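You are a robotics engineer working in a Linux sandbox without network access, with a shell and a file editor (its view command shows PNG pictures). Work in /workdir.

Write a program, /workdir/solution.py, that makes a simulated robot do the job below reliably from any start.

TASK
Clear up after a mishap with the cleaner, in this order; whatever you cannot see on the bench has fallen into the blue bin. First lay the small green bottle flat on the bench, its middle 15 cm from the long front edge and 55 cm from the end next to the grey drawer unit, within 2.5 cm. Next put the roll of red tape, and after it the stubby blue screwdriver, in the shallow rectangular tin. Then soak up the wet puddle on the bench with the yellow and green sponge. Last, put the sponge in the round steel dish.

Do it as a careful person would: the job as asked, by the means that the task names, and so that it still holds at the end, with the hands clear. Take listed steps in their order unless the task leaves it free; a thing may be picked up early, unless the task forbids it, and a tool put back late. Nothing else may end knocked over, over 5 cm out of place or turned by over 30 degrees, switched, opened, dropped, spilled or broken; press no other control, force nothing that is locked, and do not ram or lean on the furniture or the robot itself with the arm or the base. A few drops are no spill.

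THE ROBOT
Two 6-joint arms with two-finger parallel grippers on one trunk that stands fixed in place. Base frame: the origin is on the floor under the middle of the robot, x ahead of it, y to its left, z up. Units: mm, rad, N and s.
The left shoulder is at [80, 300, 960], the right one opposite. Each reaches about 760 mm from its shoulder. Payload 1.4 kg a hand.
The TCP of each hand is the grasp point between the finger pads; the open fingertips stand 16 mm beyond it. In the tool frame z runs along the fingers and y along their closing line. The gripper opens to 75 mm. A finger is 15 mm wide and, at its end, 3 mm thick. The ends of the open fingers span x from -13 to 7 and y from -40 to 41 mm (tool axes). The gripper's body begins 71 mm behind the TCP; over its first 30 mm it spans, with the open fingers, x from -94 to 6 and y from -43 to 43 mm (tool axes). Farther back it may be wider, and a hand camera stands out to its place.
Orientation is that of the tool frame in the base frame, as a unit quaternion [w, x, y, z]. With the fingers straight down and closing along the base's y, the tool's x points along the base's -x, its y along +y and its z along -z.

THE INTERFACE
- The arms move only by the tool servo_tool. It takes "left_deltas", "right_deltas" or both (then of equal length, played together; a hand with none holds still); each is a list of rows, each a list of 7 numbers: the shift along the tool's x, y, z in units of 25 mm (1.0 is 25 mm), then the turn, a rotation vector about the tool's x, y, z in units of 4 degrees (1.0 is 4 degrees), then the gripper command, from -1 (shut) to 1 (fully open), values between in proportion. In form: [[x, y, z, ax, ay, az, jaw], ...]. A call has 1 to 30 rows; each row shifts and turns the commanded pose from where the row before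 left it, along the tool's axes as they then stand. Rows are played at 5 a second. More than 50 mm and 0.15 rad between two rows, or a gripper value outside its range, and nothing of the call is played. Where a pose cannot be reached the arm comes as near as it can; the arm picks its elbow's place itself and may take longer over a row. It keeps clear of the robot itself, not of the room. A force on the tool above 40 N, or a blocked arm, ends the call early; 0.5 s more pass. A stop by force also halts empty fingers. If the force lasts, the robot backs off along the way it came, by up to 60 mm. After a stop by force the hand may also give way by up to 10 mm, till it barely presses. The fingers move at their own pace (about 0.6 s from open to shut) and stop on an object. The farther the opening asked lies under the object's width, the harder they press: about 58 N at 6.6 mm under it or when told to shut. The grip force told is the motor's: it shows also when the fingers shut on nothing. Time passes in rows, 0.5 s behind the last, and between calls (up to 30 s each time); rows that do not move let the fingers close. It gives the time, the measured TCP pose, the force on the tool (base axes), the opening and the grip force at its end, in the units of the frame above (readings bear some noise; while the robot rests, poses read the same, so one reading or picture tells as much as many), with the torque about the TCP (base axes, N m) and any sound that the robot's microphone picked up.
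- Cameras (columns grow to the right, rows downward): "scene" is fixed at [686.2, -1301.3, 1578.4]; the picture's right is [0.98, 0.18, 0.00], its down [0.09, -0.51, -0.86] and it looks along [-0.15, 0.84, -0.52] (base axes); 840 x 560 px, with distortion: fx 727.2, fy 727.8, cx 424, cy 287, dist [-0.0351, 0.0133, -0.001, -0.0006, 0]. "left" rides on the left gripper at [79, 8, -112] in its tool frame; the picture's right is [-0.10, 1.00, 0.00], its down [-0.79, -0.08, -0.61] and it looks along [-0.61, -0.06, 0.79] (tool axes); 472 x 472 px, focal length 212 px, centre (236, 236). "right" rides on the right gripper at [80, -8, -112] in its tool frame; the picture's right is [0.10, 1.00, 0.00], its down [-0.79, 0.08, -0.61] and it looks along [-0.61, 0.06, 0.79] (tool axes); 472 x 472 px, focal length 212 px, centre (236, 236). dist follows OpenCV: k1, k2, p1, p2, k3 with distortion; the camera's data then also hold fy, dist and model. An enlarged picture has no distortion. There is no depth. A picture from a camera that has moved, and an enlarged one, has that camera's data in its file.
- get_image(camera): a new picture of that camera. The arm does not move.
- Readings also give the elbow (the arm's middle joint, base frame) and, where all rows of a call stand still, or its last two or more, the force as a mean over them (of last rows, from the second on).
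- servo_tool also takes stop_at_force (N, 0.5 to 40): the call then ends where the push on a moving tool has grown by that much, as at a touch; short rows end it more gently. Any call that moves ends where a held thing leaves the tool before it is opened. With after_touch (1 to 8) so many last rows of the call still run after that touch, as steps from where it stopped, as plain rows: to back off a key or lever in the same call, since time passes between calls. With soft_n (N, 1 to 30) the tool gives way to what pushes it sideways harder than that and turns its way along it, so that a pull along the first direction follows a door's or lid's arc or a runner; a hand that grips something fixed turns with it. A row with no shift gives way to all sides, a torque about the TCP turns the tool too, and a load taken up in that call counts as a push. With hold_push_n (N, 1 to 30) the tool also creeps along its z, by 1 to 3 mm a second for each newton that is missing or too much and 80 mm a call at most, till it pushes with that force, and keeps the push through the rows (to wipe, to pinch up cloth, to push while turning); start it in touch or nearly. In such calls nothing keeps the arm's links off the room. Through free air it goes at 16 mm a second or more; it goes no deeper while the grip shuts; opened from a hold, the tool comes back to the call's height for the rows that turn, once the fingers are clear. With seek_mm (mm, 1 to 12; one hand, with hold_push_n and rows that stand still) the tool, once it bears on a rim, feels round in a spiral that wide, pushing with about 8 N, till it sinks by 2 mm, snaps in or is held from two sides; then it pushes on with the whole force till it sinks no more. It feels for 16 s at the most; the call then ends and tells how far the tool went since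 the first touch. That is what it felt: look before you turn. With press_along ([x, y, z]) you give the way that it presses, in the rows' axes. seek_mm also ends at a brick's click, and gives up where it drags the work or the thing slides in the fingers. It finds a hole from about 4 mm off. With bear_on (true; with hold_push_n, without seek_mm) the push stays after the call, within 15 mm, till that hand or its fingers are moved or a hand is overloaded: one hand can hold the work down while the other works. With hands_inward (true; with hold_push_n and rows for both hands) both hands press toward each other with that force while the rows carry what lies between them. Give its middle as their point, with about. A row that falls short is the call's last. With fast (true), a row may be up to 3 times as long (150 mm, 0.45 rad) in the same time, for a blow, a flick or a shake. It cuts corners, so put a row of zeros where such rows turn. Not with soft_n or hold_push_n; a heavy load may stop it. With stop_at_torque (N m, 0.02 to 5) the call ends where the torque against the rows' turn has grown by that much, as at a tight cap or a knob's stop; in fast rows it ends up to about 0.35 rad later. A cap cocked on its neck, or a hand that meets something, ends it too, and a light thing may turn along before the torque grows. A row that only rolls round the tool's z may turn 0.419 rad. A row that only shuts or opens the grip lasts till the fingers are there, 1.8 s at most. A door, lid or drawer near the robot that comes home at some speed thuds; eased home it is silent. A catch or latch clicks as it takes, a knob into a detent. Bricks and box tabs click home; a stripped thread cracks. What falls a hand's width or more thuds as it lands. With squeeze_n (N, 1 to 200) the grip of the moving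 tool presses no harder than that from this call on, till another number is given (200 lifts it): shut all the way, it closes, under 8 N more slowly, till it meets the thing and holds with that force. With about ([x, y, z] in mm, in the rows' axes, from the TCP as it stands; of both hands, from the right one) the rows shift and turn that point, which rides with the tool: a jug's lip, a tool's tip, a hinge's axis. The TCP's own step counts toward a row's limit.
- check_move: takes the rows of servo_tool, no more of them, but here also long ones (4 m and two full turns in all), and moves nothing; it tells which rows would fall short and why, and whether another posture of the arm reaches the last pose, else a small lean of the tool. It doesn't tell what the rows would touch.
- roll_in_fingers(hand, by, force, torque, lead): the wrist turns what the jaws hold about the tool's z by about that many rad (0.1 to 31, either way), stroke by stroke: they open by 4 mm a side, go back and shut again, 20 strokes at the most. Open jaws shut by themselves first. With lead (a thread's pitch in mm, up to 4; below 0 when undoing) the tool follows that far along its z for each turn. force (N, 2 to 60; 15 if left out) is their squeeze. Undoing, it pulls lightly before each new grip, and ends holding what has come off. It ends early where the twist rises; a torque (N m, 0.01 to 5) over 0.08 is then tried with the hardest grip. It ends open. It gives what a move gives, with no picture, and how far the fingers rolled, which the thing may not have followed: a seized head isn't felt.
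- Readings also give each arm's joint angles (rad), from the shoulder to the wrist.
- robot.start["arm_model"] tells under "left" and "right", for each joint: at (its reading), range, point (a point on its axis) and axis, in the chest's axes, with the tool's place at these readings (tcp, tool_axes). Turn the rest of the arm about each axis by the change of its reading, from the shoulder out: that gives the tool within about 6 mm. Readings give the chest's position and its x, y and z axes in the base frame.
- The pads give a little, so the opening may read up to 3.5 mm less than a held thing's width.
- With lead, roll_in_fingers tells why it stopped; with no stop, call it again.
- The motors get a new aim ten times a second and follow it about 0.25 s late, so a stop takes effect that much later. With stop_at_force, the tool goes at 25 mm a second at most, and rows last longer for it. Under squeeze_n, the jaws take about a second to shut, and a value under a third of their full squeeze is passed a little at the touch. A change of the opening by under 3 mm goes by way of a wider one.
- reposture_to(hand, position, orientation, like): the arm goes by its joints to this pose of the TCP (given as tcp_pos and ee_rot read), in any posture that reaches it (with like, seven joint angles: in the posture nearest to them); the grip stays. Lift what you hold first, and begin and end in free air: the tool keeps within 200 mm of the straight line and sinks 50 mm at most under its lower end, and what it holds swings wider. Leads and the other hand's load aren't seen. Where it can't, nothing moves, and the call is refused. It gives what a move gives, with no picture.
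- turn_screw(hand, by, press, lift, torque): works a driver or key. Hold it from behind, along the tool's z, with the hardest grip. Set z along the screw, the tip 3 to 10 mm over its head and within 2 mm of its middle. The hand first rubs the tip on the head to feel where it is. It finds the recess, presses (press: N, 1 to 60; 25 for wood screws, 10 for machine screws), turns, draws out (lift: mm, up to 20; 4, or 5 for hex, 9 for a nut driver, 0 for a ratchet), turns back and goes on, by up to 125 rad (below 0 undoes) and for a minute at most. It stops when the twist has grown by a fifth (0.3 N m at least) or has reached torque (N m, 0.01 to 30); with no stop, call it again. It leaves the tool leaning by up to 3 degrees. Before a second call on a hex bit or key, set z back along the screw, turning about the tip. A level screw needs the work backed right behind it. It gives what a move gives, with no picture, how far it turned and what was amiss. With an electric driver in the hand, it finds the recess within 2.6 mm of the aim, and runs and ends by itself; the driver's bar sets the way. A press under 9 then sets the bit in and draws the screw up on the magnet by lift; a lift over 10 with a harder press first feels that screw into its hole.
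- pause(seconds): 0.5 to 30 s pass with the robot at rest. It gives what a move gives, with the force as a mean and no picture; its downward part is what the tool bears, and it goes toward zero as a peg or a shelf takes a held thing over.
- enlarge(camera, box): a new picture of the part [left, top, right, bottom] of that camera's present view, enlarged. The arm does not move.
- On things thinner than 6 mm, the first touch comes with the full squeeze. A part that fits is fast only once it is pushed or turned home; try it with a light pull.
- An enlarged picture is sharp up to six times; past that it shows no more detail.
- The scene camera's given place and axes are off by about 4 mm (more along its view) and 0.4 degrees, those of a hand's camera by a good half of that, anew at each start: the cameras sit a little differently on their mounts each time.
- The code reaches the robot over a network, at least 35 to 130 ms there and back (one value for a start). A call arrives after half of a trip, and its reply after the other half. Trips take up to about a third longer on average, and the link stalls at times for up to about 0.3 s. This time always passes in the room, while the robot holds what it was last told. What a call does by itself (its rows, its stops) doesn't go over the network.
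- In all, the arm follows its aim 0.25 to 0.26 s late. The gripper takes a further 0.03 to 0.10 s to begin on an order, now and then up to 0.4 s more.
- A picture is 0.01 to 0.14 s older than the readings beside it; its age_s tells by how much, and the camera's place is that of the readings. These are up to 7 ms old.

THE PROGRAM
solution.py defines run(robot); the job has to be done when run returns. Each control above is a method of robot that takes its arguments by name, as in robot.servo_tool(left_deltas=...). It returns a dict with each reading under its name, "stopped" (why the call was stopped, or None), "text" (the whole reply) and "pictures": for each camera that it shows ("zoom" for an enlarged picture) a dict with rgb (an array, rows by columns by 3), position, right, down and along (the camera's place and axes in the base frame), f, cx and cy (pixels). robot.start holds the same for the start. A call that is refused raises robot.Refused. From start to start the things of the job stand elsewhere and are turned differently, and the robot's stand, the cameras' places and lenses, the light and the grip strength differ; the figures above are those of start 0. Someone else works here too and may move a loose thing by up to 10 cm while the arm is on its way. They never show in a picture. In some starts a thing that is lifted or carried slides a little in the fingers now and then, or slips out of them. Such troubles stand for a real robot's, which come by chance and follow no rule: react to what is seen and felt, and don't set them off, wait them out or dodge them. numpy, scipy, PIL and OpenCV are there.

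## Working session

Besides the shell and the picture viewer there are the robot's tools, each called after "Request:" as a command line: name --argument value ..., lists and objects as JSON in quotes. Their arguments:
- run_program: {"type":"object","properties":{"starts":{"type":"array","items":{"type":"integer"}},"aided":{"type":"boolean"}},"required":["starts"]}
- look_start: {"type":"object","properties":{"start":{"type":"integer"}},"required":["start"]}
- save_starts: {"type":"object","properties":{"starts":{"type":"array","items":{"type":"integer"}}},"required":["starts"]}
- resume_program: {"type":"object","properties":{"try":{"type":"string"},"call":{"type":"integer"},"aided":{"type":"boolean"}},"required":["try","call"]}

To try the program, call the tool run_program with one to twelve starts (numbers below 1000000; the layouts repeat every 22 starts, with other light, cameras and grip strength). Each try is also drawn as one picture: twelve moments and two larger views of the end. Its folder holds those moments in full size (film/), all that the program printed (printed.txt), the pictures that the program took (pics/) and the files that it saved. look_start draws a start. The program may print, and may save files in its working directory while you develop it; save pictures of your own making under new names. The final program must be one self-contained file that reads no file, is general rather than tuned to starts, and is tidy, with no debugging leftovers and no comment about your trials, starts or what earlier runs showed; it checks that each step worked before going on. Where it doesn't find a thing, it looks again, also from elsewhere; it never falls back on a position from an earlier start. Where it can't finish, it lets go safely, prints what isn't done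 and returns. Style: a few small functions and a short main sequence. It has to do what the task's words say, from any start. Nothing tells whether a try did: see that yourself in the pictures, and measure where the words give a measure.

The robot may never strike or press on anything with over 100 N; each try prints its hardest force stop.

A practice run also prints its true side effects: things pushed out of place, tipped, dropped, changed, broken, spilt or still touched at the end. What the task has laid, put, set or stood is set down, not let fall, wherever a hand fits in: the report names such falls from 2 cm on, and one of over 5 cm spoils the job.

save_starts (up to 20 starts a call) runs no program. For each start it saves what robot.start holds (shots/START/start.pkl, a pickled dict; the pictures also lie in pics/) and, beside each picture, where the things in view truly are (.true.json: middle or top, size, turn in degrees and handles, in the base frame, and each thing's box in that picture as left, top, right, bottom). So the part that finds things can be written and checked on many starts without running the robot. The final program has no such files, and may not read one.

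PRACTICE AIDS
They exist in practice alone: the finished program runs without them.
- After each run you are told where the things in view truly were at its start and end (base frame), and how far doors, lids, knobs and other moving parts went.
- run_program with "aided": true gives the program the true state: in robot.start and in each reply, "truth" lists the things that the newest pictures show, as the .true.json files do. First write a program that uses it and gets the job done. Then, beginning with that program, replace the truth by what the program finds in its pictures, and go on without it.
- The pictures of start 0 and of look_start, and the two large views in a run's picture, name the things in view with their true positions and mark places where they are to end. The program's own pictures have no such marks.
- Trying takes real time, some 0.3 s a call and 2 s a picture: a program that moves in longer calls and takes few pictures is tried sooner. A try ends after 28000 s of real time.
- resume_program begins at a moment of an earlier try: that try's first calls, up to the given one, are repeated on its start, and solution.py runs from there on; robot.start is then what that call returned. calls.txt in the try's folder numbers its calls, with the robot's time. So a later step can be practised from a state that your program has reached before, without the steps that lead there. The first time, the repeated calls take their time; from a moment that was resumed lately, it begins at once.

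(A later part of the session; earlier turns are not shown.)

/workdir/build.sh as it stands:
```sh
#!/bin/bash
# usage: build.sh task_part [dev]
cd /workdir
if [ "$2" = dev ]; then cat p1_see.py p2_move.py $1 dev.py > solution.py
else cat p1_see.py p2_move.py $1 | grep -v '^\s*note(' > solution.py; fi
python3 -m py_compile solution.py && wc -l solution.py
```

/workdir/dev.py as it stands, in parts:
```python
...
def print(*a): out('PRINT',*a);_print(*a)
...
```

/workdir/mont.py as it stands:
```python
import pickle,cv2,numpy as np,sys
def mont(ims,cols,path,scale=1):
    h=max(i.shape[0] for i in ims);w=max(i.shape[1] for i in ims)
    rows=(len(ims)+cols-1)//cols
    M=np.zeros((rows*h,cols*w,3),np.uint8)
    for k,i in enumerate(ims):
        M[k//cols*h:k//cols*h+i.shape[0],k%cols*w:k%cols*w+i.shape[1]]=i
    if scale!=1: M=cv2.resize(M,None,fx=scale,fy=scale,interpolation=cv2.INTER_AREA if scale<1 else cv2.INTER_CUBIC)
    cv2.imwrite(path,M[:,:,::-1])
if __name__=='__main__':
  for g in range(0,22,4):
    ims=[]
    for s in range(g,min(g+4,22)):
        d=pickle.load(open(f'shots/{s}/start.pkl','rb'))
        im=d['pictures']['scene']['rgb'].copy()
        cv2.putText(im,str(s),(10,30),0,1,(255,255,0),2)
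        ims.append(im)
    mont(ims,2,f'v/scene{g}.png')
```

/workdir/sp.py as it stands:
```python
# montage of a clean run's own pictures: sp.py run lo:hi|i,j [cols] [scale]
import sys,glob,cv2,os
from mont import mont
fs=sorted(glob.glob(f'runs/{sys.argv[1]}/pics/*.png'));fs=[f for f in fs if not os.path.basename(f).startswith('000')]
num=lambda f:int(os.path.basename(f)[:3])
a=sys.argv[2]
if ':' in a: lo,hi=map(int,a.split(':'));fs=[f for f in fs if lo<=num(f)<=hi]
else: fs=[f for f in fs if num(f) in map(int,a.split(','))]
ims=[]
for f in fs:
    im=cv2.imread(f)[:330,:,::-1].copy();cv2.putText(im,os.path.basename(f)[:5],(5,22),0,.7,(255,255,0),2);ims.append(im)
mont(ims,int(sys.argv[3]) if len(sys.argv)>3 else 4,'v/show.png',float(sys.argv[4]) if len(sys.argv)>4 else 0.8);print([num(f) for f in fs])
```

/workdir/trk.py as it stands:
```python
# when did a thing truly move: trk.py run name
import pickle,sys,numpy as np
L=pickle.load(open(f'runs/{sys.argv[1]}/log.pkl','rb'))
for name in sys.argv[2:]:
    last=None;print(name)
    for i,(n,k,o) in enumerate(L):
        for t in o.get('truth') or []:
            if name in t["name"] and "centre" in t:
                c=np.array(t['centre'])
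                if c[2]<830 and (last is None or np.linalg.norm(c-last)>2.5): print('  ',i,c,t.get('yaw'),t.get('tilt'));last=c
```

```bash
cd /workdir; for s in 21; do echo == $s; sed -n '/DROPPED screwdriver wall 3/,$p' runs/030_start$s/dev.txt | grep -E "PRINT|spot screw|PLAN screw|confirm screw|(move|trim) r .* (7[0-9][0-9]|8[0-1][0-9])\.\]" | head -90; python3 trk.py 030_start$s "stubby"; done
```

```text
== 21
209 PRINT DROPPED screwdriver wall 3
211 spot screwdriver 0.47  [ 517. -280.] 178 err [ 1. -1.] 1 z781 tilt 2  FOUND form 0 rival 0.32
213 spot screwdriver 0.46  [ 520. -280.] 179 err [ 4. -1.] 2 z781 tilt 2  FOUND form 0 rival 0.32
216 confirm screwdriver 0.46  [ 521. -281.] 176 err [ 5. -2.] -1 z781 tilt 2  seen 1.00
220 move r [ 518. -277.  814.] [ -3. -19.  -9.] d [2. 3. 8.] F [1. 2. 4.] o 0.9 sp 50
221 trim r [ 519. -278.  813.] [ -2. -19. -10.] d [3. 2. 7.] F [1. 2. 8.] o 0.9 sp 51
222 move r [ 521. -246.  809.] [ -2. -19. -10.] d [-1. -6. -4.] F [-10.  -2.   4.] o 0.0 sp 41
222 PRINT Trying again, because the screwdriver had to be drawn to a better place.
227 spot screwdriver 0.53  [ 518. -262.] 176 err [ 1. -3.] 6 z780 tilt 64  FOUND form 0 rival 0.34
227 PLAN screwdriver 265.9 (2, 0, 16.5) 180 0 [ 518. -262.  764.  176.  -15.] [ 403. -525.  764.  375.  -12.] loc [33. 13.] 220
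230 confirm screwdriver 0.53  [ 518. -263.] 173 err [ 1. -4.] 3 z780 tilt 64  seen 1.00
233 confirm screwdriver 0.51  [ 526. -263.] 174 err [ 9. -4.] 4 z780 tilt 64  seen 1.00
234 move r [ 523. -253.  811.] [ -6. -15.   2.] d [1. 0. 0.] F [-5. -1. -0.] o 47.4 sp 1
235 move r [ 526. -255.  805.] [ -5. -15.   0.] d [ 4.  5. 18.] F [5. 2. 9.] o 47.0 sp 5
235 PRINT Trying again, because something is under the right hand.
237 move r [ 520. -259.  817.] [ -5. -15.   1.] d [ -6.  -4. -23.] F [ 4.  1. -2.] o 47.3 sp 6
240 spot screwdriver 0.54  [ 518. -263.] 173 err [ 1. -4.] 3 z780 tilt 64  FOUND form 0 rival 0.34
240 PLAN screwdriver 280.7 (2, 0, 16.5) 180 0 [ 518. -263.  764.  173.  -18.] [ 403. -525.  764.  375.  -12.] loc [33. 13.] 220
243 confirm screwdriver 0.53  [ 519. -263.] 174 err [ 2. -4.] 4 z780 tilt 64  seen 1.00
246 confirm screwdriver 0.50  [ 526. -264.] 173 err [ 9. -5.] 3 z780 tilt 64  seen 1.00
247 move r [ 526. -249.  810.] [ -8. -18.   0.] d [3. 1. 2.] F [-13.  -1.   1.] o 47.3 sp 1
248 trim r [ 524. -250.  808.] [ -8. -18.   1.] d [ 1. -0. -0.] F [-12.  -2.  -1.] o 47.3 sp 2
249 move r [ 527. -252.  807.] [ -7. -18.   0.] d [ 4.  5. 21.] F [-10.  -1.   7.] o 47.6 sp 0
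249 PRINT Trying again, because something is under the right hand.
251 move r [ 520. -254.  816.] [ -7. -18.   1.] d [ -7.  -3. -26.] F [-5. -0. -1.] o 47.5 sp 4
254 spot screwdriver 0.42  [ 519. -260.] 181 err [0. 0.] 11 z780 tilt 64  FOUND form 0 rival 0.32
254 PLAN screwdriver 254.4 (2, 0, 16.5) 180 0 [ 519. -260.  764.  181.  -15.] [ 403. -525.  764.  375.  -12.] loc [33. 13.] 220
257 confirm screwdriver 0.50  [ 519. -263.] 174 err [ 0. -3.] 4 z780 tilt 64  seen 1.00
259 confirm screwdriver 0.51  [ 527. -264.] 174 err [ 8. -4.] 4 z780 tilt 64  seen 1.00
260 move r [ 526. -258.  813.] [ -6. -15.   1.] d [2. 1. 1.] F [6. 1. 0.] o 47.5 sp 2
261 trim r [ 521. -259.  811.] [ -6. -15.   2.] d [-2. -1. -1.] F [2. 1. 2.] o 47.5 sp 0
262 trim r [ 524. -257.  809.] [ -6. -15.   2.] d [ 1.  1. -2.] F [6. 1. 2.] o 47.2 sp 1
263 trim r [ 521. -260.  812.] [ -6. -15.   2.] d [-3. -1.  0.] F [10.  2. -2.] o 47.5 sp 1
264 trim r [ 528. -257.  818.] [ -6. -15.   0.] d [5. 1. 6.] F [-9. -1. -0.] o 47.5 sp 2
265 move r [ 527. -260.  805.] [ -6. -15.   0.] d [ 4.  4. 17.] F [-2.  1.  9.] o 47.2 sp 6
265 PRINT Trying again, because something is under the right hand.
267 move r [ 521. -264.  817.] [ -6. -15.   1.] d [ -6.  -3. -23.] F [14.  2. -0.] o 47.3 sp 5
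270 spot screwdriver 0.50  [ 520. -263.] 176 err [ 1. -3.] 6 z780 tilt 64  FOUND form 0 rival 0.30
273 confirm screwdriver 0.47  [ 528. -264.] 175 err [ 9. -4.] 5 z780 tilt 64  seen 1.00
275 move r [ 525. -267.  817.] [ -4. -10. -15.] d [ 6. -0. 13.] F [1. 0. 7.] o 0.0 sp 71
276 move r [ 529. -227.  813.] [ -4. -10. -15.] d [-0.  1. -4.] F [3. 0. 2.] o 0.0 sp 61
276 PRINT Trying again, because the screwdriver had to be drawn to a better place.
281 spot screwdriver 0.53  [ 522. -241.] 161 err [ 0. -2.] 5 z776 tilt 135  FOUND form 0 rival 0.28
281 PLAN screwdriver 273.6 (2, 0, 16.5) 180 0 [ 522. -241.  764.  161.   -6.] [ 403. -525.  764.  375.  -12.] loc [33. 13.] 220
284 confirm screwdriver 0.57  [ 523. -241.] 161 err [ 1. -2.] 5 z776 tilt 135  seen 1.00
287 confirm screwdriver 0.56  [ 528. -242.] 161 err [ 6. -3.] 5 z776 tilt 135  seen 1.00
288 move r [ 526. -238.  814.] [-19.  -6.   2.] d [-0.  0.  2.] F [-10.  -0.   0.] o 46.8 sp 5
289 move r [ 527. -238.  800.] [-19.  -5.   1.] d [ 2.  2. 12.] F [8. 2. 7.] o 46.4 sp 7
289 PRINT Trying again, because something is under the right hand.
291 move r [ 523. -240.  818.] [-19.  -6.   2.] d [ -4.  -1. -17.] F [ 8.  1. -2.] o 46.8 sp 6
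294 spot screwdriver 0.53  [ 530. -245.] 160 err [ 7. -6.] 3 z776 tilt 135  FOUND form 0 rival 0.30
294 PLAN screwdriver 313.3 (2, 0, 16.5) 180 0 [ 530. -245.  764.  160.   -9.] [ 403. -525.  764.  375.  -12.] loc [33. 13.] 220
297 confirm screwdriver 0.54  [ 527. -243.] 161 err [ 4. -4.] 4 z776 tilt 135  seen 1.00
299 confirm screwdriver 0.54  [ 530. -243.] 161 err [ 7. -4.] 4 z776 tilt 135  seen 1.00
300 move r [ 531. -234.  814.] [-19.  -8.   0.] d [ 1. -0.  3.] F [-5. -0.  1.] o 46.8 sp 2
301 move r [ 532. -236.  803.] [-19.  -8.   1.] d [ 3.  2. 16.] F [-10.  -1.   6.] o 46.7 sp -1
301 PRINT Trying again, because something is under the right hand.
303 move r [ 526. -237.  817.] [-19.  -8.   1.] d [ -6.  -1. -21.] F [-6.  0. -1.] o 46.6 sp 3
306 spot screwdriver 0.58  [ 523. -241.] 165 err [-1. -2.] 8 z776 tilt 135  FOUND form 0 rival 0.30
306 PLAN screwdriver 254.2 (2, 0, 16.5) 180 0 [ 523. -241.  764.  165.   -3.] [ 403. -525.  764.  375.  -12.] loc [33. 13.] 220
309 confirm screwdriver 0.55  [ 524. -242.] 161 err [ 0. -3.] 4 z776 tilt 135  seen 1.00
312 confirm screwdriver 0.54  [ 529. -244.] 161 err [ 5. -5.] 4 z776 tilt 135  seen 1.00
313 move r [ 525. -246.  814.] [-19.  -3.   1.] d [-0. -1.  1.] F [-13.  -0.   2.] o 46.6 sp 10
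314 move r [ 527. -245.  801.] [-19.  -4.   1.] d [ 2.  1. 13.] F [-3.  1.  7.] o 46.6 sp 12
314 PRINT Trying again, because something is under the right hand.
316 move r [ 525. -248.  819.] [-19.  -3.   1.] d [ -2.  -3. -17.] F [-1.  0. -3.] o 46.6 sp 9
319 spot screwdriver 0.54  [ 524. -241.] 163 err [-0. -2.] 6 z776 tilt 135  FOUND form 0 rival 0.36
319 PLAN screwdriver 275.8 (2, 0, 16.5) 180 0 [ 524. -241.  764.  163.   -6.] [ 403. -525.  764.  375.  -12.] loc [33. 13.] 220
322 confirm screwdriver 0.54  [ 528. -243.] 161 err [ 4. -4.] 4 z776 tilt 135  seen 1.00
327 confirm screwdriver 0.56  [ 529. -243.] 161 err [ 5. -4.] 4 z776 tilt 135  seen 1.00
328 move r [ 530. -240.  814.] [-19.  -6.   2.] d [ 2. -1.  1.] F [-9. -1.  0.] o 46.6 sp 1
329 trim r [ 523. -239.  806.] [-18.  -6.   3.] d [-5.  0. -6.] F [-2.  1. -1.] o 46.6 sp 2
330 trim r [ 535. -239.  818.] [-19.  -6.   0.] d [ 7. -0.  6.] F [14.  2. -1.] o 46.6 sp -0
331 trim r [ 526. -237.  813.] [-19.  -6.   3.] d [-2.  2.  1.] F [-4. -0.  0.] o 46.6 sp -1
332 trim r [ 530. -240.  811.] [-19.  -6.   2.] d [ 1. -1. -1.] F [-13.  -0.   0.] o 46.6 sp -0
333 move r [ 530. -240.  800.] [-19.  -5.   1.] d [ 3.  2. 13.] F [5. 1. 6.] o 46.6 sp 5
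335 move r [ 526. -242.  817.] [-19.  -6.   2.] d [ -5.  -1. -17.] F [10.  2. -2.] o 34.3 sp 4
355 trim r [ 411. -525.  819.] [-159.   15.    5.] d [-5. -4.  5.] F [-0.  1.  1.] o 32.9 sp 24
356 trim r [ 412. -525.  818.] [-159.   15.    5.] d [-5. -3.  4.] F [-4.  2.  1.] o 32.9 sp 24
357 trim r [ 412. -525.  817.] [-159.   16.    5.] d [-4. -3.  2.] F [-4.  3.  1.] o 32.9 sp 24
358 move r [ 409. -531.  813.] [-160.   14.    3.] d [ 8. -3.  5.] F [ 4. -3. -1.] o 32.7 sp 37
359 trim r [ 407. -531.  812.] [-160.   14.    3.] d [ 6. -3.  4.] F [ 4. -3. -1.] o 32.7 sp 37
360 trim r [ 405. -531.  811.] [-160.   14.    4.] d [ 4. -3.  2.] F [ 4. -2.  0.] o 32.7 sp 38
361 trim r [ 402. -531.  810.] [-160.   14.    4.] d [ 1. -3.  1.] F [ 3. -1. -1.] o 32.6 sp 38
362 trim r [ 400. -531.  809.] [-161.   14.    4.] d [-1. -3.  1.] F [ 3. -2. -2.] o 32.6 sp 38
363 move r [ 396. -531.  803.] [-161.   14.    4.] d [-5. -3. 19.] F [ 1. -0. -0.] o 32.6 sp 41
364 trim r [ 396. -532.  801.] [-161.   14.    4.] d [-5. -4. 17.] F [-3.  3.  6.] o 32.6 sp 43
364 PRINT Trying again, because something is under the right hand.
391 trim r [ 404. -526.  813.] [-160.   16.    5.] d [ 1. -2.  4.] F [0. 1. 1.] o 32.7 sp 26
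392 trim r [ 403. -527.  811.] [-161.   16.    5.] d [ 0. -2.  3.] F [ 2. -1. -1.] o 32.7 sp 27
stubby
   0 [ 460. -140.  780.] -90.0 0
   71 [ 454. -138.  780.] -89.0 22
   94 [ 462. -139.  780.] -84.0 5
   174 [ 462. -137.  811.] -82.0 2
   178 [ 448. -210.  780.] -90.0 0
   187 [ 515. -228.  782.] -108.0 13
   188 [ 526. -231.  780.] -112.0 0
   204 [ 524. -232.  808.] -112.0 1
   208 [ 492. -277.  781.] 177.0 2
   222 [ 493. -260.  782.] 173.0 53
   224 [ 493. -255.  780.] 170.0 64
   275 [ 497. -256.  784.] 170.0 64
   276 [ 500. -231.  777.] 159.0 129
   301 [ 502. -229.  776.] 157.0 135
   335 [ 496. -231.  792.] 160.0 136
   349 [ 431. -508.  829.] 19.0 141
   350 [ 432. -509.  825.] 19.0 141
   351 [ 436. -511.  823.] 19.0 141
   352 [ 437. -511.  820.] 19.0 141
   353 [ 439. -512.  816.] 19.0 140
   354 [ 437. -508.  797.] 19.0 142
   356 [ 440. -507.  796.] 19.0 142
   358 [ 439. -511.  793.] 18.0 140
   360 [ 436. -511.  791.] 17.0 139
   361 [ 433. -512.  791.] 17.0 139
   363 [ 427. -513.  784.] 16.0 138
   366 [ 426. -514.  805.] 16.0 139
   383 [ 434. -510.  828.] 17.0 139
   384 [ 435. -510.  824.] 16.0 139
   386 [ 438. -510.  817.] 17.0 139
   387 [ 436. -508.  809.] 17.0 140
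   389 [ 436. -508.  806.] 17.0 140
   390 [ 439. -511.  806.] 17.0 139
   391 [ 435. -508.  794.] 17.0 140
   393 [ 433. -508.  791.] 16.0 140
   395 [ 431. -510.  789.] 15.0 140
   396 [ 431. -510.  785.] 14.0 138
   398 [ 434. -514.  782.] 11.0 137
```

```bash
cd /workdir; mkdir -p old/v4; cp p1_see.py p2_move.py p3_task.py old/v4/; ./build.sh p3_task.py; cp solution.py final_v4.py; grep -n "note\|open(\|pickle\|truth" solution.py; python3 -m pyflakes solution.py 2>/dev/null; awk 'length>120' solution.py
```

```text
1120 solution.py
341:    """Search views for a thing and note its pose, if found.
```

Request:
run_program --starts '[307,308,309,310,315,322,324]'

```text
start 307: the program ran to its end; ended at 473 s after 267 calls; force stops 0; side effects: none; picture: runs/031_start307/film.png
truly, at the start (base frame, mm): cleaner bottle middle [484.0, -229.0, 786.0], turned -166.0 degrees; wide bench top top [600.0, -120.0, 760.0], turned -90.0 degrees; insulating tape middle [541.0, -168.0, 773.0], turned -90.0 degrees; cleaner tin middle [440.0, -525.0, 776.0], turned -25.0 degrees; stubby screwdriver middle [460.0, -140.0, 780.0], turned -90.0 degrees; sponge middle [584.0, 115.0, 776.0]; screw dish middle [533.0, 361.0, 781.0], turned -170.0 degrees; bottle cap middle [471.0, -179.0, 786.0], turned -166.0 degrees; steel bin middle [520.0, -180.0, 802.0], turned -90.0 degrees; core offcut middle [575.0, -261.0, 767.0], turned 8.0 degrees; core offcut middle [514.0, -90.0, 767.0], turned 109.0 degrees; core offcut middle [574.0, -96.0, 767.0], turned -71.0 degrees; choke core middle [706.0, -347.0, 778.0], turned -125.0 degrees; copper coil middle [702.0, -360.0, 778.0], turned -125.0 degrees; dust brush middle [700.0, 230.0, 768.0], turned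 -86.0 degrees; copper coil middle [716.0, -339.0, 778.0], turned -125.0 degrees
truly, at the end (base frame, mm): wide bench top top [600.0, -120.0, 760.0], turned -90.0 degrees; insulating tape middle [475.0, -526.0, 773.0], turned -133.0 degrees; cleaner tin middle [444.0, -525.0, 776.0], turned -24.0 degrees; stubby screwdriver middle [431.0, -507.0, 787.0], turned 23.0 degrees; sponge middle [533.0, 363.0, 790.0]; screw dish middle [533.0, 361.0, 781.0], turned -170.0 degrees; core offcut middle [575.0, -261.0, 767.0], turned 8.0 degrees; steel bin middle [520.0, -180.0, 802.0], turned -90.0 degrees; scrap scale tare button middle [704.0, 410.0, 779.0], slid to -0.0 (shut 0.0, open 2.0); copper coil middle [702.0, -360.0, 778.0], turned -125.0 degrees; choke core middle [715.0, -442.0, 778.0], turned -70.0 degrees; choke core middle [706.0, -347.0, 778.0], turned -125.0 degrees; copper coil middle [715.0, -429.0, 778.0], turned -70.0 degrees; copper coil middle [723.0, -452.0, 778.0], turned -70.0 degrees; copper coil middle [716.0, -339.0, 778.0], turned -125.0 degrees; steel yoke middle [731.0, -365.0, 778.0], turned -125.0 degrees
truly, parts that move: scrap scale tare button slides from 0 (shut) to 2 (open) mm: -0 at the start, -0 to -0 on the way, -0 at the end; supply rocker switch turns from -11 (shut) to 11 (open) degrees: -11 at the start, -11 to -11 on the way, -11 at the end; supply fan wheel turns from 0 (shut) to 360 (open) degrees: 0 at the start, 0 to 0 on the way, 0 at the end
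Trying again, because the screwdriver is not where it was.
Trying again, because something is under the right hand.

start 308: the program ran to its end; ended at 430 s after 257 calls; force stops 0; side effects: none; picture: runs/031_start308/film.png
truly, at the start (base frame, mm): cleaner bottle middle [534.0, -229.0, 786.0], turned -166.0 degrees; insulating tape middle [591.0, -168.0, 773.0], turned -90.0 degrees; cleaner tin middle [603.0, -484.0, 776.0], turned -100.0 degrees; stubby screwdriver middle [510.0, -140.0, 780.0], turned -90.0 degrees; sponge middle [658.0, 113.0, 776.0]; screw dish middle [616.0, 317.0, 781.0], turned -5.0 degrees; bottle cap middle [521.0, -179.0, 786.0], turned -166.0 degrees; steel bin middle [570.0, -180.0, 802.0], turned -90.0 degrees; core offcut middle [625.0, -261.0, 767.0], turned 8.0 degrees; core offcut middle [564.0, -90.0, 767.0], turned 109.0 degrees; core offcut middle [624.0, -96.0, 767.0], turned -71.0 degrees; copper coil middle [752.0, -360.0, 778.0], turned -125.0 degrees; dust brush middle [750.0, 230.0, 768.0], turned -86.0 degrees; copper coil middle [766.0, -339.0, 778.0], turned -125.0 degrees; scrap scale tare button middle [754.0, 410.0, 779.0], slid to -0.0 (shut 0.0, open 2.0); steel yoke middle [781.0, -365.0, 778.0], turned -125.0 degrees
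truly, at the end (base frame, mm): cleaner bottle middle [585.0, 20.0, 781.0], turned 95.0 degrees; wide bench top top [650.0, -120.0, 760.0], turned -90.0 degrees; insulating tape middle [596.0, -452.0, 773.0], turned -141.0 degrees; cleaner tin middle [604.0, -482.0, 776.0], turned -95.0 degrees; stubby screwdriver middle [608.0, -493.0, 788.0], turned 103.0 degrees; sponge middle [619.0, 317.0, 790.0]; screw dish middle [616.0, 317.0, 781.0], turned -5.0 degrees; core offcut middle [625.0, -262.0, 767.0], turned 8.0 degrees; steel bin middle [571.0, -180.0, 802.0], turned -90.0 degrees; scrap scale tare button middle [754.0, 410.0, 779.0], slid to -0.0 (shut 0.0, open 2.0); copper coil middle [752.0, -360.0, 778.0], turned -125.0 degrees; choke core middle [765.0, -442.0, 778.0], turned -70.0 degrees; choke core middle [756.0, -347.0, 778.0], turned -125.0 degrees; copper coil middle [765.0, -429.0, 778.0], turned -70.0 degrees; copper coil middle [773.0, -452.0, 778.0], turned -70.0 degrees; copper coil middle [766.0, -339.0, 778.0], turned -125.0 degrees
truly, parts that move: scrap scale tare button slides from 0 (shut) to 2 (open) mm: -0 at the start, -0 to -0 on the way, -0 at the end; supply rocker switch turns from -11 (shut) to 11 (open) degrees: -11 at the start, -11 to -11 on the way, -11 at the end; supply fan wheel turns from 0 (shut) to 360 (open) degrees: 0 at the start, 0 to 0 on the way, 0 at the end; dead supply fan wheel turns from 0 (shut) to 360 (open) degrees: 0 at the start, 0 to 0 on the way, 0 at the end
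Trying again, because the sponge had to be drawn to a better place.
Trying again, because the sponge had to be drawn to a better place.

start 309: the program ran to its end; ended at 394 s after 233 calls; force stops 0; side effects: none; picture: runs/031_start309/film.png
truly, at the start (base frame, mm): cleaner bottle middle [484.0, -229.0, 786.0], turned -166.0 degrees; insulating tape middle [541.0, -168.0, 773.0], turned -90.0 degrees; cleaner tin middle [510.0, -471.0, 776.0], turned 146.0 degrees; stubby screwdriver middle [460.0, -140.0, 780.0], turned -90.0 degrees; sponge middle [619.0, 39.0, 776.0]; screw dish middle [478.0, 295.0, 781.0], turned 92.0 degrees; bottle cap middle [471.0, -179.0, 786.0], turned -166.0 degrees; steel bin middle [520.0, -180.0, 802.0], turned -90.0 degrees; core offcut middle [575.0, -261.0, 767.0], turned 8.0 degrees; core offcut middle [514.0, -90.0, 767.0], turned 109.0 degrees; core offcut middle [574.0, -96.0, 767.0], turned -71.0 degrees; choke core middle [706.0, -347.0, 778.0], turned -125.0 degrees; copper coil middle [702.0, -360.0, 778.0], turned -125.0 degrees; dust brush middle [700.0, 230.0, 768.0], turned -86.0 degrees; copper coil middle [716.0, -339.0, 778.0], turned -125.0 degrees; steel yoke middle [731.0, -365.0, 778.0], turned -125.0 degrees
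truly, at the end (base frame, mm): cleaner bottle middle [537.0, 24.0, 781.0], turned 100.0 degrees; wide bench top top [600.0, -120.0, 760.0], turned -90.0 degrees; insulating tape middle [528.0, -500.0, 773.0], turned -115.0 degrees; cleaner tin middle [511.0, -474.0, 776.0], turned 146.0 degrees; stubby screwdriver middle [502.0, -467.0, 788.0], turned -64.0 degrees; sponge middle [480.0, 295.0, 790.0]; screw dish middle [478.0, 295.0, 781.0], turned 92.0 degrees; core offcut middle [575.0, -261.0, 767.0], turned 9.0 degrees; steel bin middle [520.0, -180.0, 802.0], turned -90.0 degrees; copper coil middle [702.0, -360.0, 778.0], turned -125.0 degrees; choke core middle [706.0, -347.0, 778.0], turned -125.0 degrees; choke core middle [715.0, -442.0, 778.0], turned -70.0 degrees; copper coil middle [715.0, -429.0, 778.0], turned -70.0 degrees; copper coil middle [723.0, -452.0, 778.0], turned -70.0 degrees; copper coil middle [716.0, -339.0, 778.0], turned -125.0 degrees; steel yoke middle [731.0, -365.0, 778.0], turned -125.0 degrees
truly, parts that move: supply rocker switch turns from -11 (shut) to 11 (open) degrees: -11 at the start, -11 to -11 on the way, -11 at the end; dead supply fan wheel turns from 0 (shut) to 360 (open) degrees: 0 at the start, 0 to 0 on the way, 0 at the end; supply fan wheel turns from 0 (shut) to 360 (open) degrees: 0 at the start, 0 to 0 on the way, 0 at the end; scrap scale tare button slides from 0 (shut) to 2 (open) mm: -0 at the start, -0 to -0 on the way, -0 at the end
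Trying again, because the tape is not where it was.

start 310: the program ran to its end; ended at 362 s after 219 calls; force stops 0; side effects: none; picture: runs/031_start310/film.png
truly, at the start (base frame, mm): cleaner bottle middle [484.0, -179.0, 786.0], turned -166.0 degrees; insulating tape middle [541.0, -118.0, 773.0], turned -90.0 degrees; cleaner tin middle [528.0, -404.0, 776.0], turned -110.0 degrees; stubby screwdriver middle [460.0, -90.0, 780.0], turned -90.0 degrees; sponge middle [630.0, 97.0, 776.0]; screw dish middle [451.0, 340.0, 781.0], turned 15.0 degrees; bottle cap middle [471.0, -129.0, 786.0], turned -166.0 degrees; core offcut middle [575.0, -211.0, 767.0], turned 8.0 degrees; steel bin middle [520.0, -130.0, 802.0], turned -90.0 degrees; core offcut middle [514.0, -40.0, 767.0], turned 109.0 degrees; copper coil middle [702.0, -310.0, 778.0], turned -125.0 degrees; choke core middle [706.0, -297.0, 778.0], turned -125.0 degrees; dust brush middle [700.0, 280.0, 768.0], turned -86.0 degrees; core offcut middle [574.0, -46.0, 767.0], turned -71.0 degrees; copper coil middle [716.0, -289.0, 778.0], turned -125.0 degrees; copper coil middle [715.0, -379.0, 778.0], turned -70.0 degrees
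truly, at the end (base frame, mm): cleaner bottle middle [533.0, 82.0, 782.0], turned 105.0 degrees; wide bench top top [600.0, -70.0, 760.0], turned -90.0 degrees; insulating tape middle [520.0, -371.0, 773.0], turned -39.0 degrees; cleaner tin middle [521.0, -401.0, 776.0], turned -109.0 degrees; stubby screwdriver middle [532.0, -414.0, 787.0], turned 80.0 degrees; sponge middle [450.0, 341.0, 790.0]; screw dish middle [451.0, 340.0, 781.0], turned 15.0 degrees; core offcut middle [575.0, -211.0, 767.0], turned 8.0 degrees; scrap scale tare button middle [704.0, 460.0, 779.0], slid to -0.0 (shut 0.0, open 2.0); choke core middle [715.0, -392.0, 778.0], turned -70.0 degrees; copper coil middle [715.0, -379.0, 778.0], turned -70.0 degrees; copper coil middle [702.0, -310.0, 778.0], turned -125.0 degrees; steel bin middle [520.0, -130.0, 802.0], turned -90.0 degrees; copper coil middle [723.0, -402.0, 778.0], turned -70.0 degrees; choke core middle [706.0, -297.0, 778.0], turned -125.0 degrees; copper coil middle [716.0, -289.0, 778.0], turned -125.0 degrees
truly, parts that move: scrap scale tare button slides from 0 (shut) to 2 (open) mm: -0 at the start, -0 to -0 on the way, -0 at the end; supply rocker switch turns from -11 (shut) to 11 (open) degrees: -11 at the start, -11 to -11 on the way, -11 at the end; supply fan wheel turns from 0 (shut) to 360 (open) degrees: 0 at the start, 0 to 0 on the way, 0 at the end

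start 315: the program ran to its end; ended at 361 s after 212 calls; force stops 0; side effects: none; picture: runs/031_start315/film.png
truly, at the start (base frame, mm): cleaner bottle middle [534.0, -229.0, 786.0], turned -166.0 degrees; insulating tape middle [591.0, -168.0, 773.0], turned -90.0 degrees; cleaner tin middle [499.0, -388.0, 776.0], turned 41.0 degrees; stubby screwdriver middle [510.0, -140.0, 780.0], turned -90.0 degrees; sponge middle [688.0, 18.0, 776.0]; screw dish middle [619.0, 375.0, 781.0], turned 97.0 degrees; bottle cap middle [521.0, -179.0, 786.0], turned -166.0 degrees; steel bin middle [570.0, -180.0, 802.0], turned -90.0 degrees; core offcut middle [625.0, -261.0, 767.0], turned 8.0 degrees; core offcut middle [564.0, -90.0, 767.0], turned 109.0 degrees; core offcut middle [624.0, -96.0, 767.0], turned -71.0 degrees; choke core middle [756.0, -347.0, 778.0], turned -125.0 degrees; copper coil middle [752.0, -360.0, 778.0], turned -125.0 degrees; dust brush middle [750.0, 230.0, 768.0], turned -86.0 degrees; copper coil middle [766.0, -339.0, 778.0], turned -125.0 degrees; scrap scale tare button middle [754.0, 410.0, 779.0], slid to -0.0 (shut 0.0, open 2.0)
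truly, at the end (base frame, mm): cleaner bottle middle [580.0, 30.0, 782.0], turned 95.0 degrees; wide bench top top [650.0, -120.0, 760.0], turned -90.0 degrees; insulating tape middle [472.0, -397.0, 773.0], turned 154.0 degrees; cleaner tin middle [494.0, -386.0, 776.0], turned 38.0 degrees; stubby screwdriver middle [511.0, -388.0, 788.0], turned -154.0 degrees; sponge middle [621.0, 375.0, 790.0]; screw dish middle [619.0, 375.0, 781.0], turned 97.0 degrees; core offcut middle [625.0, -261.0, 767.0], turned 9.0 degrees; steel bin middle [570.0, -180.0, 802.0], turned -90.0 degrees; scrap scale tare button middle [754.0, 410.0, 779.0], slid to -0.0 (shut 0.0, open 2.0); copper coil middle [752.0, -360.0, 778.0], turned -125.0 degrees; choke core middle [765.0, -442.0, 778.0], turned -70.0 degrees; choke core middle [756.0, -347.0, 778.0], turned -125.0 degrees; copper coil middle [765.0, -429.0, 778.0], turned -70.0 degrees; copper coil middle [773.0, -452.0, 778.0], turned -70.0 degrees; copper coil middle [766.0, -339.0, 778.0], turned -125.0 degrees
truly, parts that move: scrap scale tare button slides from 0 (shut) to 2 (open) mm: -0 at the start, -0 to -0 on the way, -0 at the end; supply rocker switch turns from -11 (shut) to 11 (open) degrees: -11 at the start, -11 to -11 on the way, -11 at the end; dead supply fan wheel turns from 0 (shut) to 360 (open) degrees: 0 at the start, 0 to 0 on the way, 0 at the end; supply fan wheel turns from 0 (shut) to 360 (open) degrees: 0 at the start, 0 to 0 on the way, 0 at the end

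start 322: the program ran to its end; ended at 375 s after 228 calls; force stops 0; side effects: none; picture: runs/031_start322/film.png
truly, at the start (base frame, mm): cleaner bottle middle [534.0, -229.0, 786.0], turned -166.0 degrees; wide bench top top [650.0, -120.0, 760.0], turned -90.0 degrees; insulating tape middle [591.0, -168.0, 773.0], turned -90.0 degrees; cleaner tin middle [515.0, -372.0, 776.0], turned 171.0 degrees; stubby screwdriver middle [510.0, -140.0, 780.0], turned -90.0 degrees; sponge middle [642.0, 110.0, 776.0]; screw dish middle [586.0, 382.0, 781.0], turned 98.0 degrees; bottle cap middle [521.0, -179.0, 786.0], turned -166.0 degrees; steel bin middle [570.0, -180.0, 802.0], turned -90.0 degrees; core offcut middle [625.0, -261.0, 767.0], turned 8.0 degrees; core offcut middle [564.0, -90.0, 767.0], turned 109.0 degrees; core offcut middle [624.0, -96.0, 767.0], turned -71.0 degrees; choke core middle [756.0, -347.0, 778.0], turned -125.0 degrees; copper coil middle [752.0, -360.0, 778.0], turned -125.0 degrees; dust brush middle [750.0, 230.0, 768.0], turned -86.0 degrees; copper coil middle [766.0, -339.0, 778.0], turned -125.0 degrees
truly, at the end (base frame, mm): cleaner bottle middle [577.0, 40.0, 782.0], turned 100.0 degrees; wide bench top top [650.0, -120.0, 760.0], turned -90.0 degrees; insulating tape middle [544.0, -390.0, 773.0], turned -66.0 degrees; cleaner tin middle [519.0, -372.0, 776.0], turned 169.0 degrees; stubby screwdriver middle [507.0, -371.0, 788.0], turned -52.0 degrees; sponge middle [587.0, 381.0, 790.0]; screw dish middle [586.0, 382.0, 781.0], turned 98.0 degrees; core offcut middle [625.0, -261.0, 767.0], turned 8.0 degrees; steel bin middle [570.0, -180.0, 802.0], turned -90.0 degrees; scrap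 scale tare button middle [754.0, 410.0, 779.0], slid to -0.0 (shut 0.0, open 2.0); copper coil middle [752.0, -360.0, 778.0], turned -125.0 degrees; choke core middle [756.0, -347.0, 778.0], turned -125.0 degrees; choke core middle [765.0, -442.0, 778.0], turned -70.0 degrees; copper coil middle [765.0, -429.0, 778.0], turned -70.0 degrees; copper coil middle [766.0, -339.0, 778.0], turned -125.0 degrees; copper coil middle [773.0, -452.0, 778.0], turned -70.0 degrees
truly, parts that move: scrap scale tare button slides from 0 (shut) to 2 (open) mm: -0 at the start, -0 to -0 on the way, -0 at the end; supply rocker switch turns from -11 (shut) to 11 (open) degrees: -11 at the start, -11 to -11 on the way, -11 at the end; supply fan wheel turns from 0 (shut) to 360 (open) degrees: 0 at the start, 0 to 0 on the way, 0 at the end

start 324: the program ran to its end; ended at 368 s after 222 calls; force stops 0; side effects: none; picture: runs/031_start324/film.png
truly, at the start (base frame, mm): cleaner bottle middle [484.0, -279.0, 786.0], turned -166.0 degrees; insulating tape middle [541.0, -218.0, 773.0], turned -90.0 degrees; cleaner tin middle [566.0, -542.0, 776.0], turned 159.0 degrees; stubby screwdriver middle [460.0, -190.0, 780.0], turned -90.0 degrees; sponge middle [643.0, -9.0, 776.0]; screw dish middle [544.0, 269.0, 781.0], turned -73.0 degrees; bottle cap middle [471.0, -229.0, 786.0], turned -166.0 degrees; steel bin middle [520.0, -230.0, 802.0], turned -90.0 degrees; core offcut middle [575.0, -311.0, 767.0], turned 8.0 degrees; core offcut middle [514.0, -140.0, 767.0], turned 109.0 degrees; core offcut middle [574.0, -146.0, 767.0], turned -71.0 degrees; choke core middle [706.0, -397.0, 778.0], turned -125.0 degrees; copper coil middle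 [702.0, -410.0, 778.0], turned -125.0 degrees; copper coil middle [716.0, -389.0, 778.0], turned -125.0 degrees; dust brush middle [700.0, 180.0, 768.0], turned -86.0 degrees; pliers middle [754.0, -278.0, 768.0], turned -15.0 degrees
truly, at the end (base frame, mm): cleaner bottle middle [531.0, -19.0, 781.0], turned 105.0 degrees; wide bench top top [600.0, -170.0, 760.0], turned -90.0 degrees; insulating tape middle [538.0, -522.0, 773.0], turned 150.0 degrees; cleaner tin middle [561.0, -537.0, 776.0], turned 160.0 degrees; stubby screwdriver middle [569.0, -552.0, 788.0], turned 147.0 degrees; sponge middle [544.0, 270.0, 790.0]; screw dish middle [544.0, 269.0, 781.0], turned -73.0 degrees; core offcut middle [575.0, -311.0, 767.0], turned 9.0 degrees; steel bin middle [520.0, -230.0, 802.0], turned -90.0 degrees; copper coil middle [702.0, -410.0, 778.0], turned -125.0 degrees; choke core middle [706.0, -397.0, 778.0], turned -125.0 degrees; copper coil middle [716.0, -389.0, 778.0], turned -125.0 degrees; copper coil middle [715.0, -479.0, 778.0], turned -70.0 degrees; choke core middle [715.0, -492.0, 778.0], turned -70.0 degrees; core offcut middle [514.0, -140.0, 767.0], turned 109.0 degrees; steel yoke middle [731.0, -415.0, 778.0], turned -125.0 degrees
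truly, parts that move: scrap scale tare button slides from 0 (shut) to 2 (open) mm: -0 at the start, -0 to -0 on the way, -0 at the end; supply rocker switch turns from -11 (shut) to 11 (open) degrees: -11 at the start, -11 to -11 on the way, -11 at the end; supply fan wheel turns from 0 (shut) to 360 (open) degrees: 0 at the start, 0 to 0 on the way, 0 at the end
```

```bash
cd /workdir; export OMP_NUM_THREADS=1 OPENBLAS_NUM_THREADS=1; cat chk.py; python3 chk.py 031; ls runs/031_start307 runs/031_start307/film; ls runs/031_start307/pics | tail -12
```

```text
# for clean runs: first survey view of the puddle, last right-hand view (puddle's place, bottle), last view of dish
import sys,glob,cv2,os,numpy as np
from mont import mont
ims=[]
for r in sorted(glob.glob(f'runs/{sys.argv[1]}*')):
    fs=[f for f in sorted(glob.glob(r+'/pics/*.png')) if not os.path.basename(f).startswith('000')]
    L=[f for f in fs if 'left' in f];R=[f for f in fs if 'right' in f]
    col=[]
    for f in (L[0],R[-1],L[-1]):
        im=cv2.imread(f)[:300,40:440,::-1].copy();cv2.putText(im,r.split('start')[1]+' '+os.path.basename(f)[:5],(5,22),0,.7,(255,255,0),2);col.append(im)
    ims.append(np.vstack(col))
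mont(ims,len(ims),'v/show.png',float(sys.argv[2]) if len(sys.argv)>2 else 0.7)
runs/031_start307:
calls.txt
film
film.png
pics
printed.txt
solution.py

runs/031_start307/film:
00_0s.png
01_33s.png
02_56s.png
03_74s.png
04_104s.png
05_135s.png
06_171s.png
07_215s.png
08_274s.png
09_325s.png
10_403s.png
11_473s.png
287_left.json
287_left.png
289_left.json
289_left.png
291_left.json
291_left.png
294_left.json
294_left.png
303_left.json
303_left.png
306_right.json
306_right.png
```

View /workdir/runs/031_start307/film.png

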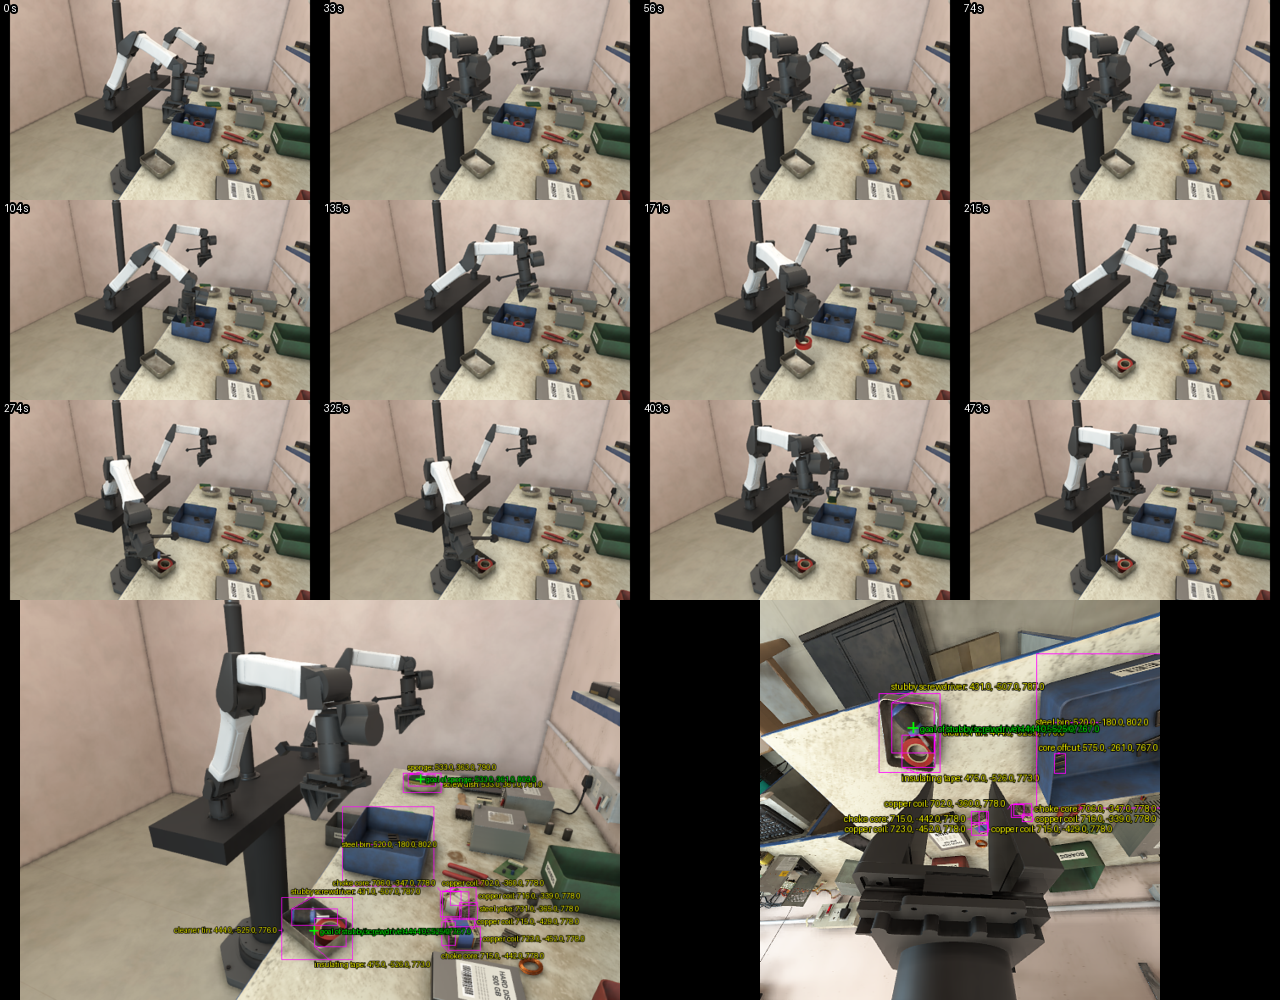

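View /workdir/v/show.png

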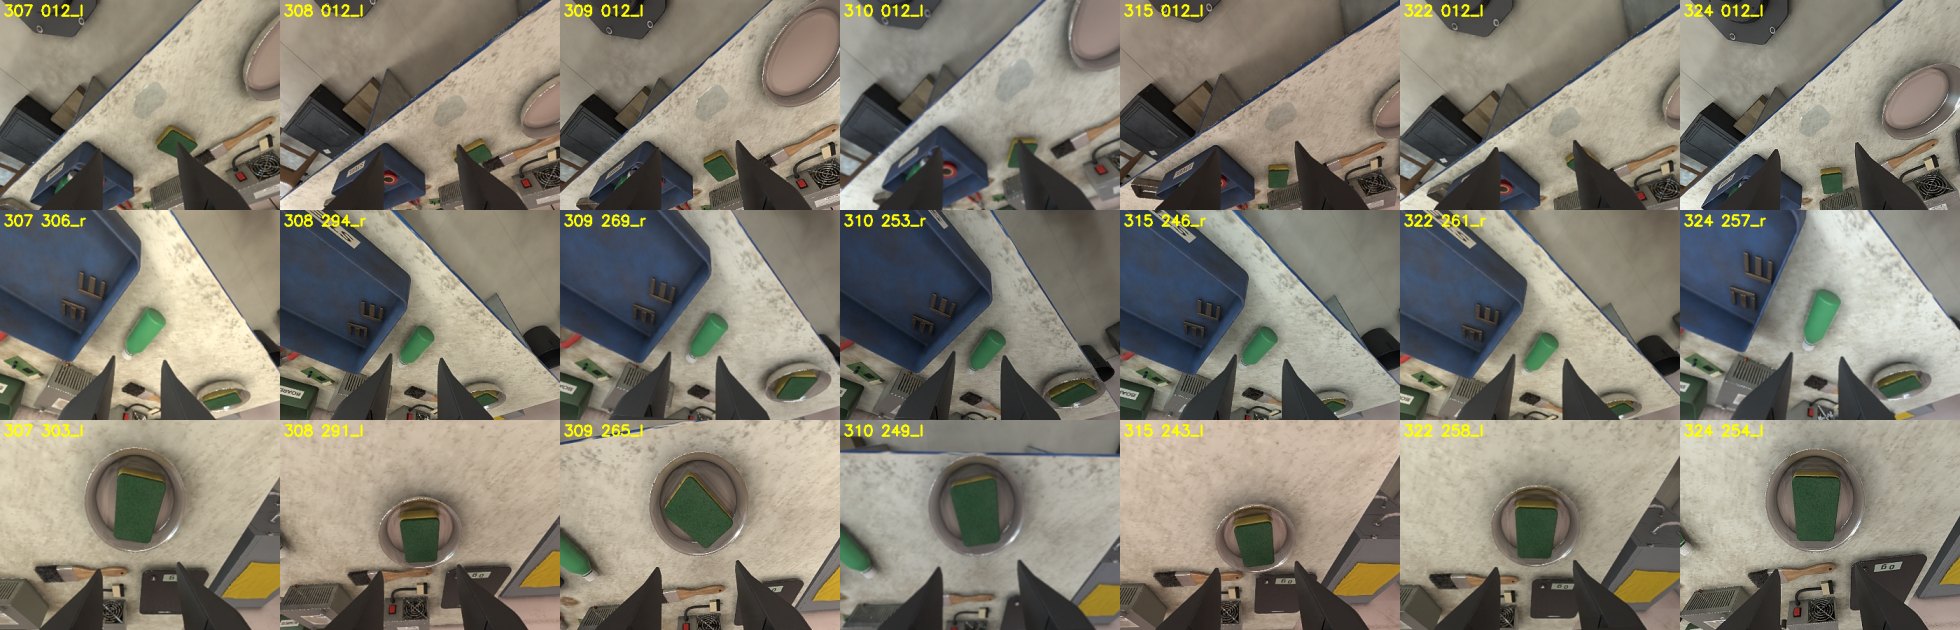

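```bash
cd /workdir; tail -5 runs/031_start307/calls.txt | cut -c1-150; cat > solution.py <<'E'
def run(robot):
    r = robot.get_image(camera="right")
    print([t for t in r["truth"] if "bottle" in t["name"]])
E
python3 sp.py 031_start307 150:260 6 0.6
```

```text
263 461.0 s get_image
264 463.7 s servo_tool
265 467.9 s servo_tool
266 468.0 s get_image
267 473.0 s servo_tool
[151, 155, 167, 171, 175, 195, 198, 205, 227, 231, 233, 235, 238, 240, 252]
```

View /workdir/v/show.png

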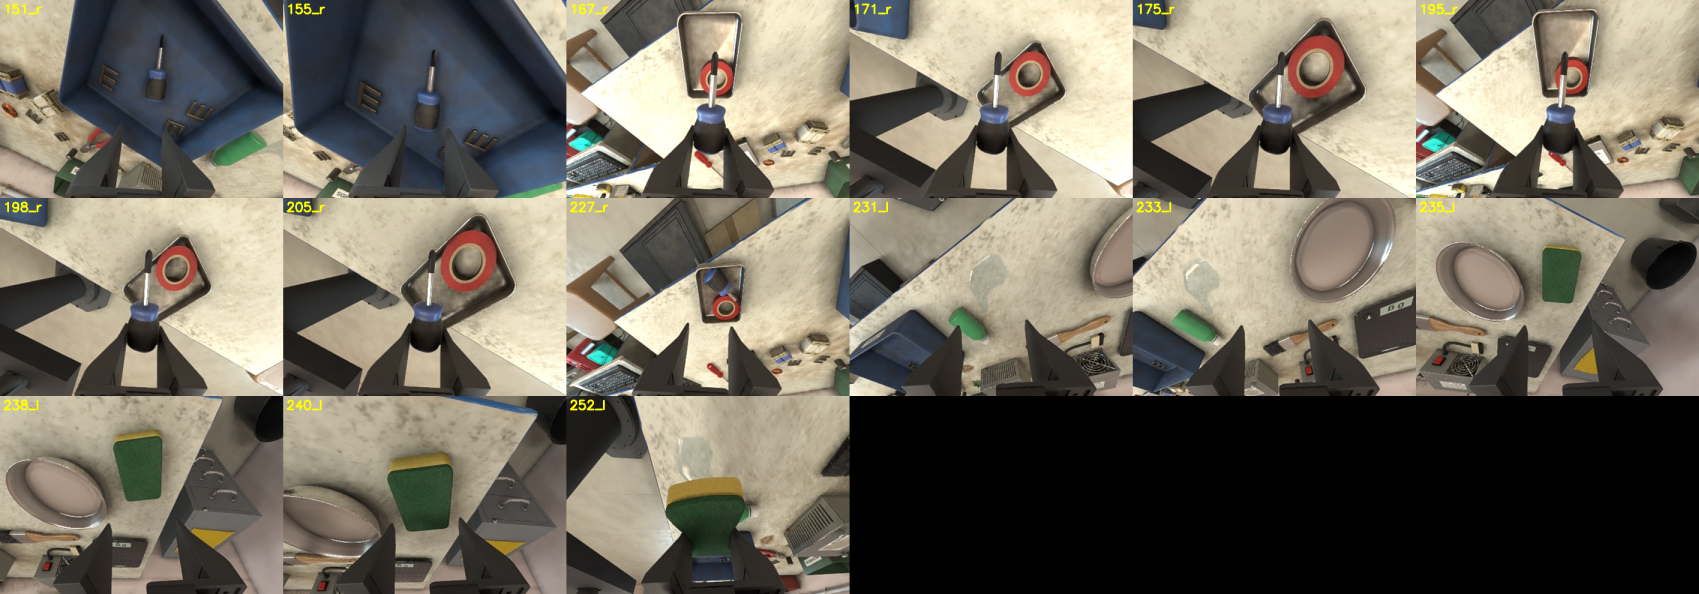

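Request:
resume_program --try "031_start307" --call 266 --aided true

```text
start 307: the program ran to its end; ended at 465 s after 1 calls; force stops 0; side effects: none; picture: runs/032_start307/film.png
truly, at the start (base frame, mm): cleaner bottle middle [484.0, -229.0, 786.0], turned -166.0 degrees; wide bench top top [600.0, -120.0, 760.0], turned -90.0 degrees; insulating tape middle [541.0, -168.0, 773.0], turned -90.0 degrees; cleaner tin middle [440.0, -525.0, 776.0], turned -25.0 degrees; stubby screwdriver middle [460.0, -140.0, 780.0], turned -90.0 degrees; sponge middle [584.0, 115.0, 776.0]; screw dish middle [533.0, 361.0, 781.0], turned -170.0 degrees; bottle cap middle [471.0, -179.0, 786.0], turned -166.0 degrees; steel bin middle [520.0, -180.0, 802.0], turned -90.0 degrees; core offcut middle [575.0, -261.0, 767.0], turned 8.0 degrees; core offcut middle [514.0, -90.0, 767.0], turned 109.0 degrees; core offcut middle [574.0, -96.0, 767.0], turned -71.0 degrees; choke core middle [706.0, -347.0, 778.0], turned -125.0 degrees; copper coil middle [702.0, -360.0, 778.0], turned -125.0 degrees; dust brush middle [700.0, 230.0, 768.0], turned -86.0 degrees; copper coil middle [716.0, -339.0, 778.0], turned -125.0 degrees
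truly, at the end (base frame, mm): cleaner bottle middle [530.0, 27.0, 781.0], turned 100.0 degrees; wide bench top top [600.0, -120.0, 760.0], turned -90.0 degrees; insulating tape middle [475.0, -527.0, 773.0], turned -133.0 degrees; cleaner tin middle [444.0, -526.0, 776.0], turned -23.0 degrees; stubby screwdriver middle [433.0, -515.0, 787.0], turned 26.0 degrees; sponge middle [532.0, 363.0, 790.0]; screw dish middle [533.0, 361.0, 781.0], turned -170.0 degrees; core offcut middle [514.0, -90.0, 767.0], turned 109.0 degrees; bottle cap middle [581.0, 37.0, 781.0], turned 100.0 degrees; core offcut middle [574.0, -96.0, 767.0], turned -71.0 degrees; steel bin middle [520.0, -180.0, 802.0], turned -90.0 degrees; thumb screw middle [742.0, 50.0, 849.0], turned -90.0 degrees; supply hood middle [800.0, 0.0, 804.0], turned -90.0 degrees; dead supply board middle [795.0, 0.0, 792.0], turned -90.0 degrees; dead power supply middle [795.0, 0.0, 801.0], turned -90.0 degrees; dust brush middle [700.0, 230.0, 768.0], turned -86.0 degrees
truly, parts that move: supply rocker switch turns from -11 (shut) to 11 (open) degrees: -11 at the start, -11 to -11 on the way, -11 at the end; supply fan wheel turns from 0 (shut) to 360 (open) degrees: 0 at the start, 0 to 0 on the way, 0 at the end
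[{'name': 'cleaner bottle', 'centre': [530.0, 27.0, 781.0], 'size': [44.0, 44.0, 113.0], 'yaw': 100.0, 'tilt': 91, 'foot_top_z': [754.0, 809.0]}, {'name': 'bottle cap', 'centre': [581.0, 37.0, 781.0], 'size': [26.0, 26.0, 16.0], 'yaw': 100.0, 'tilt': 91, 'foot_top_z': [765.0, 797.0]}]
```

```bash
cd /workdir; cp final_v4.py solution.py; cmp solution.py runs/031_start307/solution.py && echo same
```

```text
same
```

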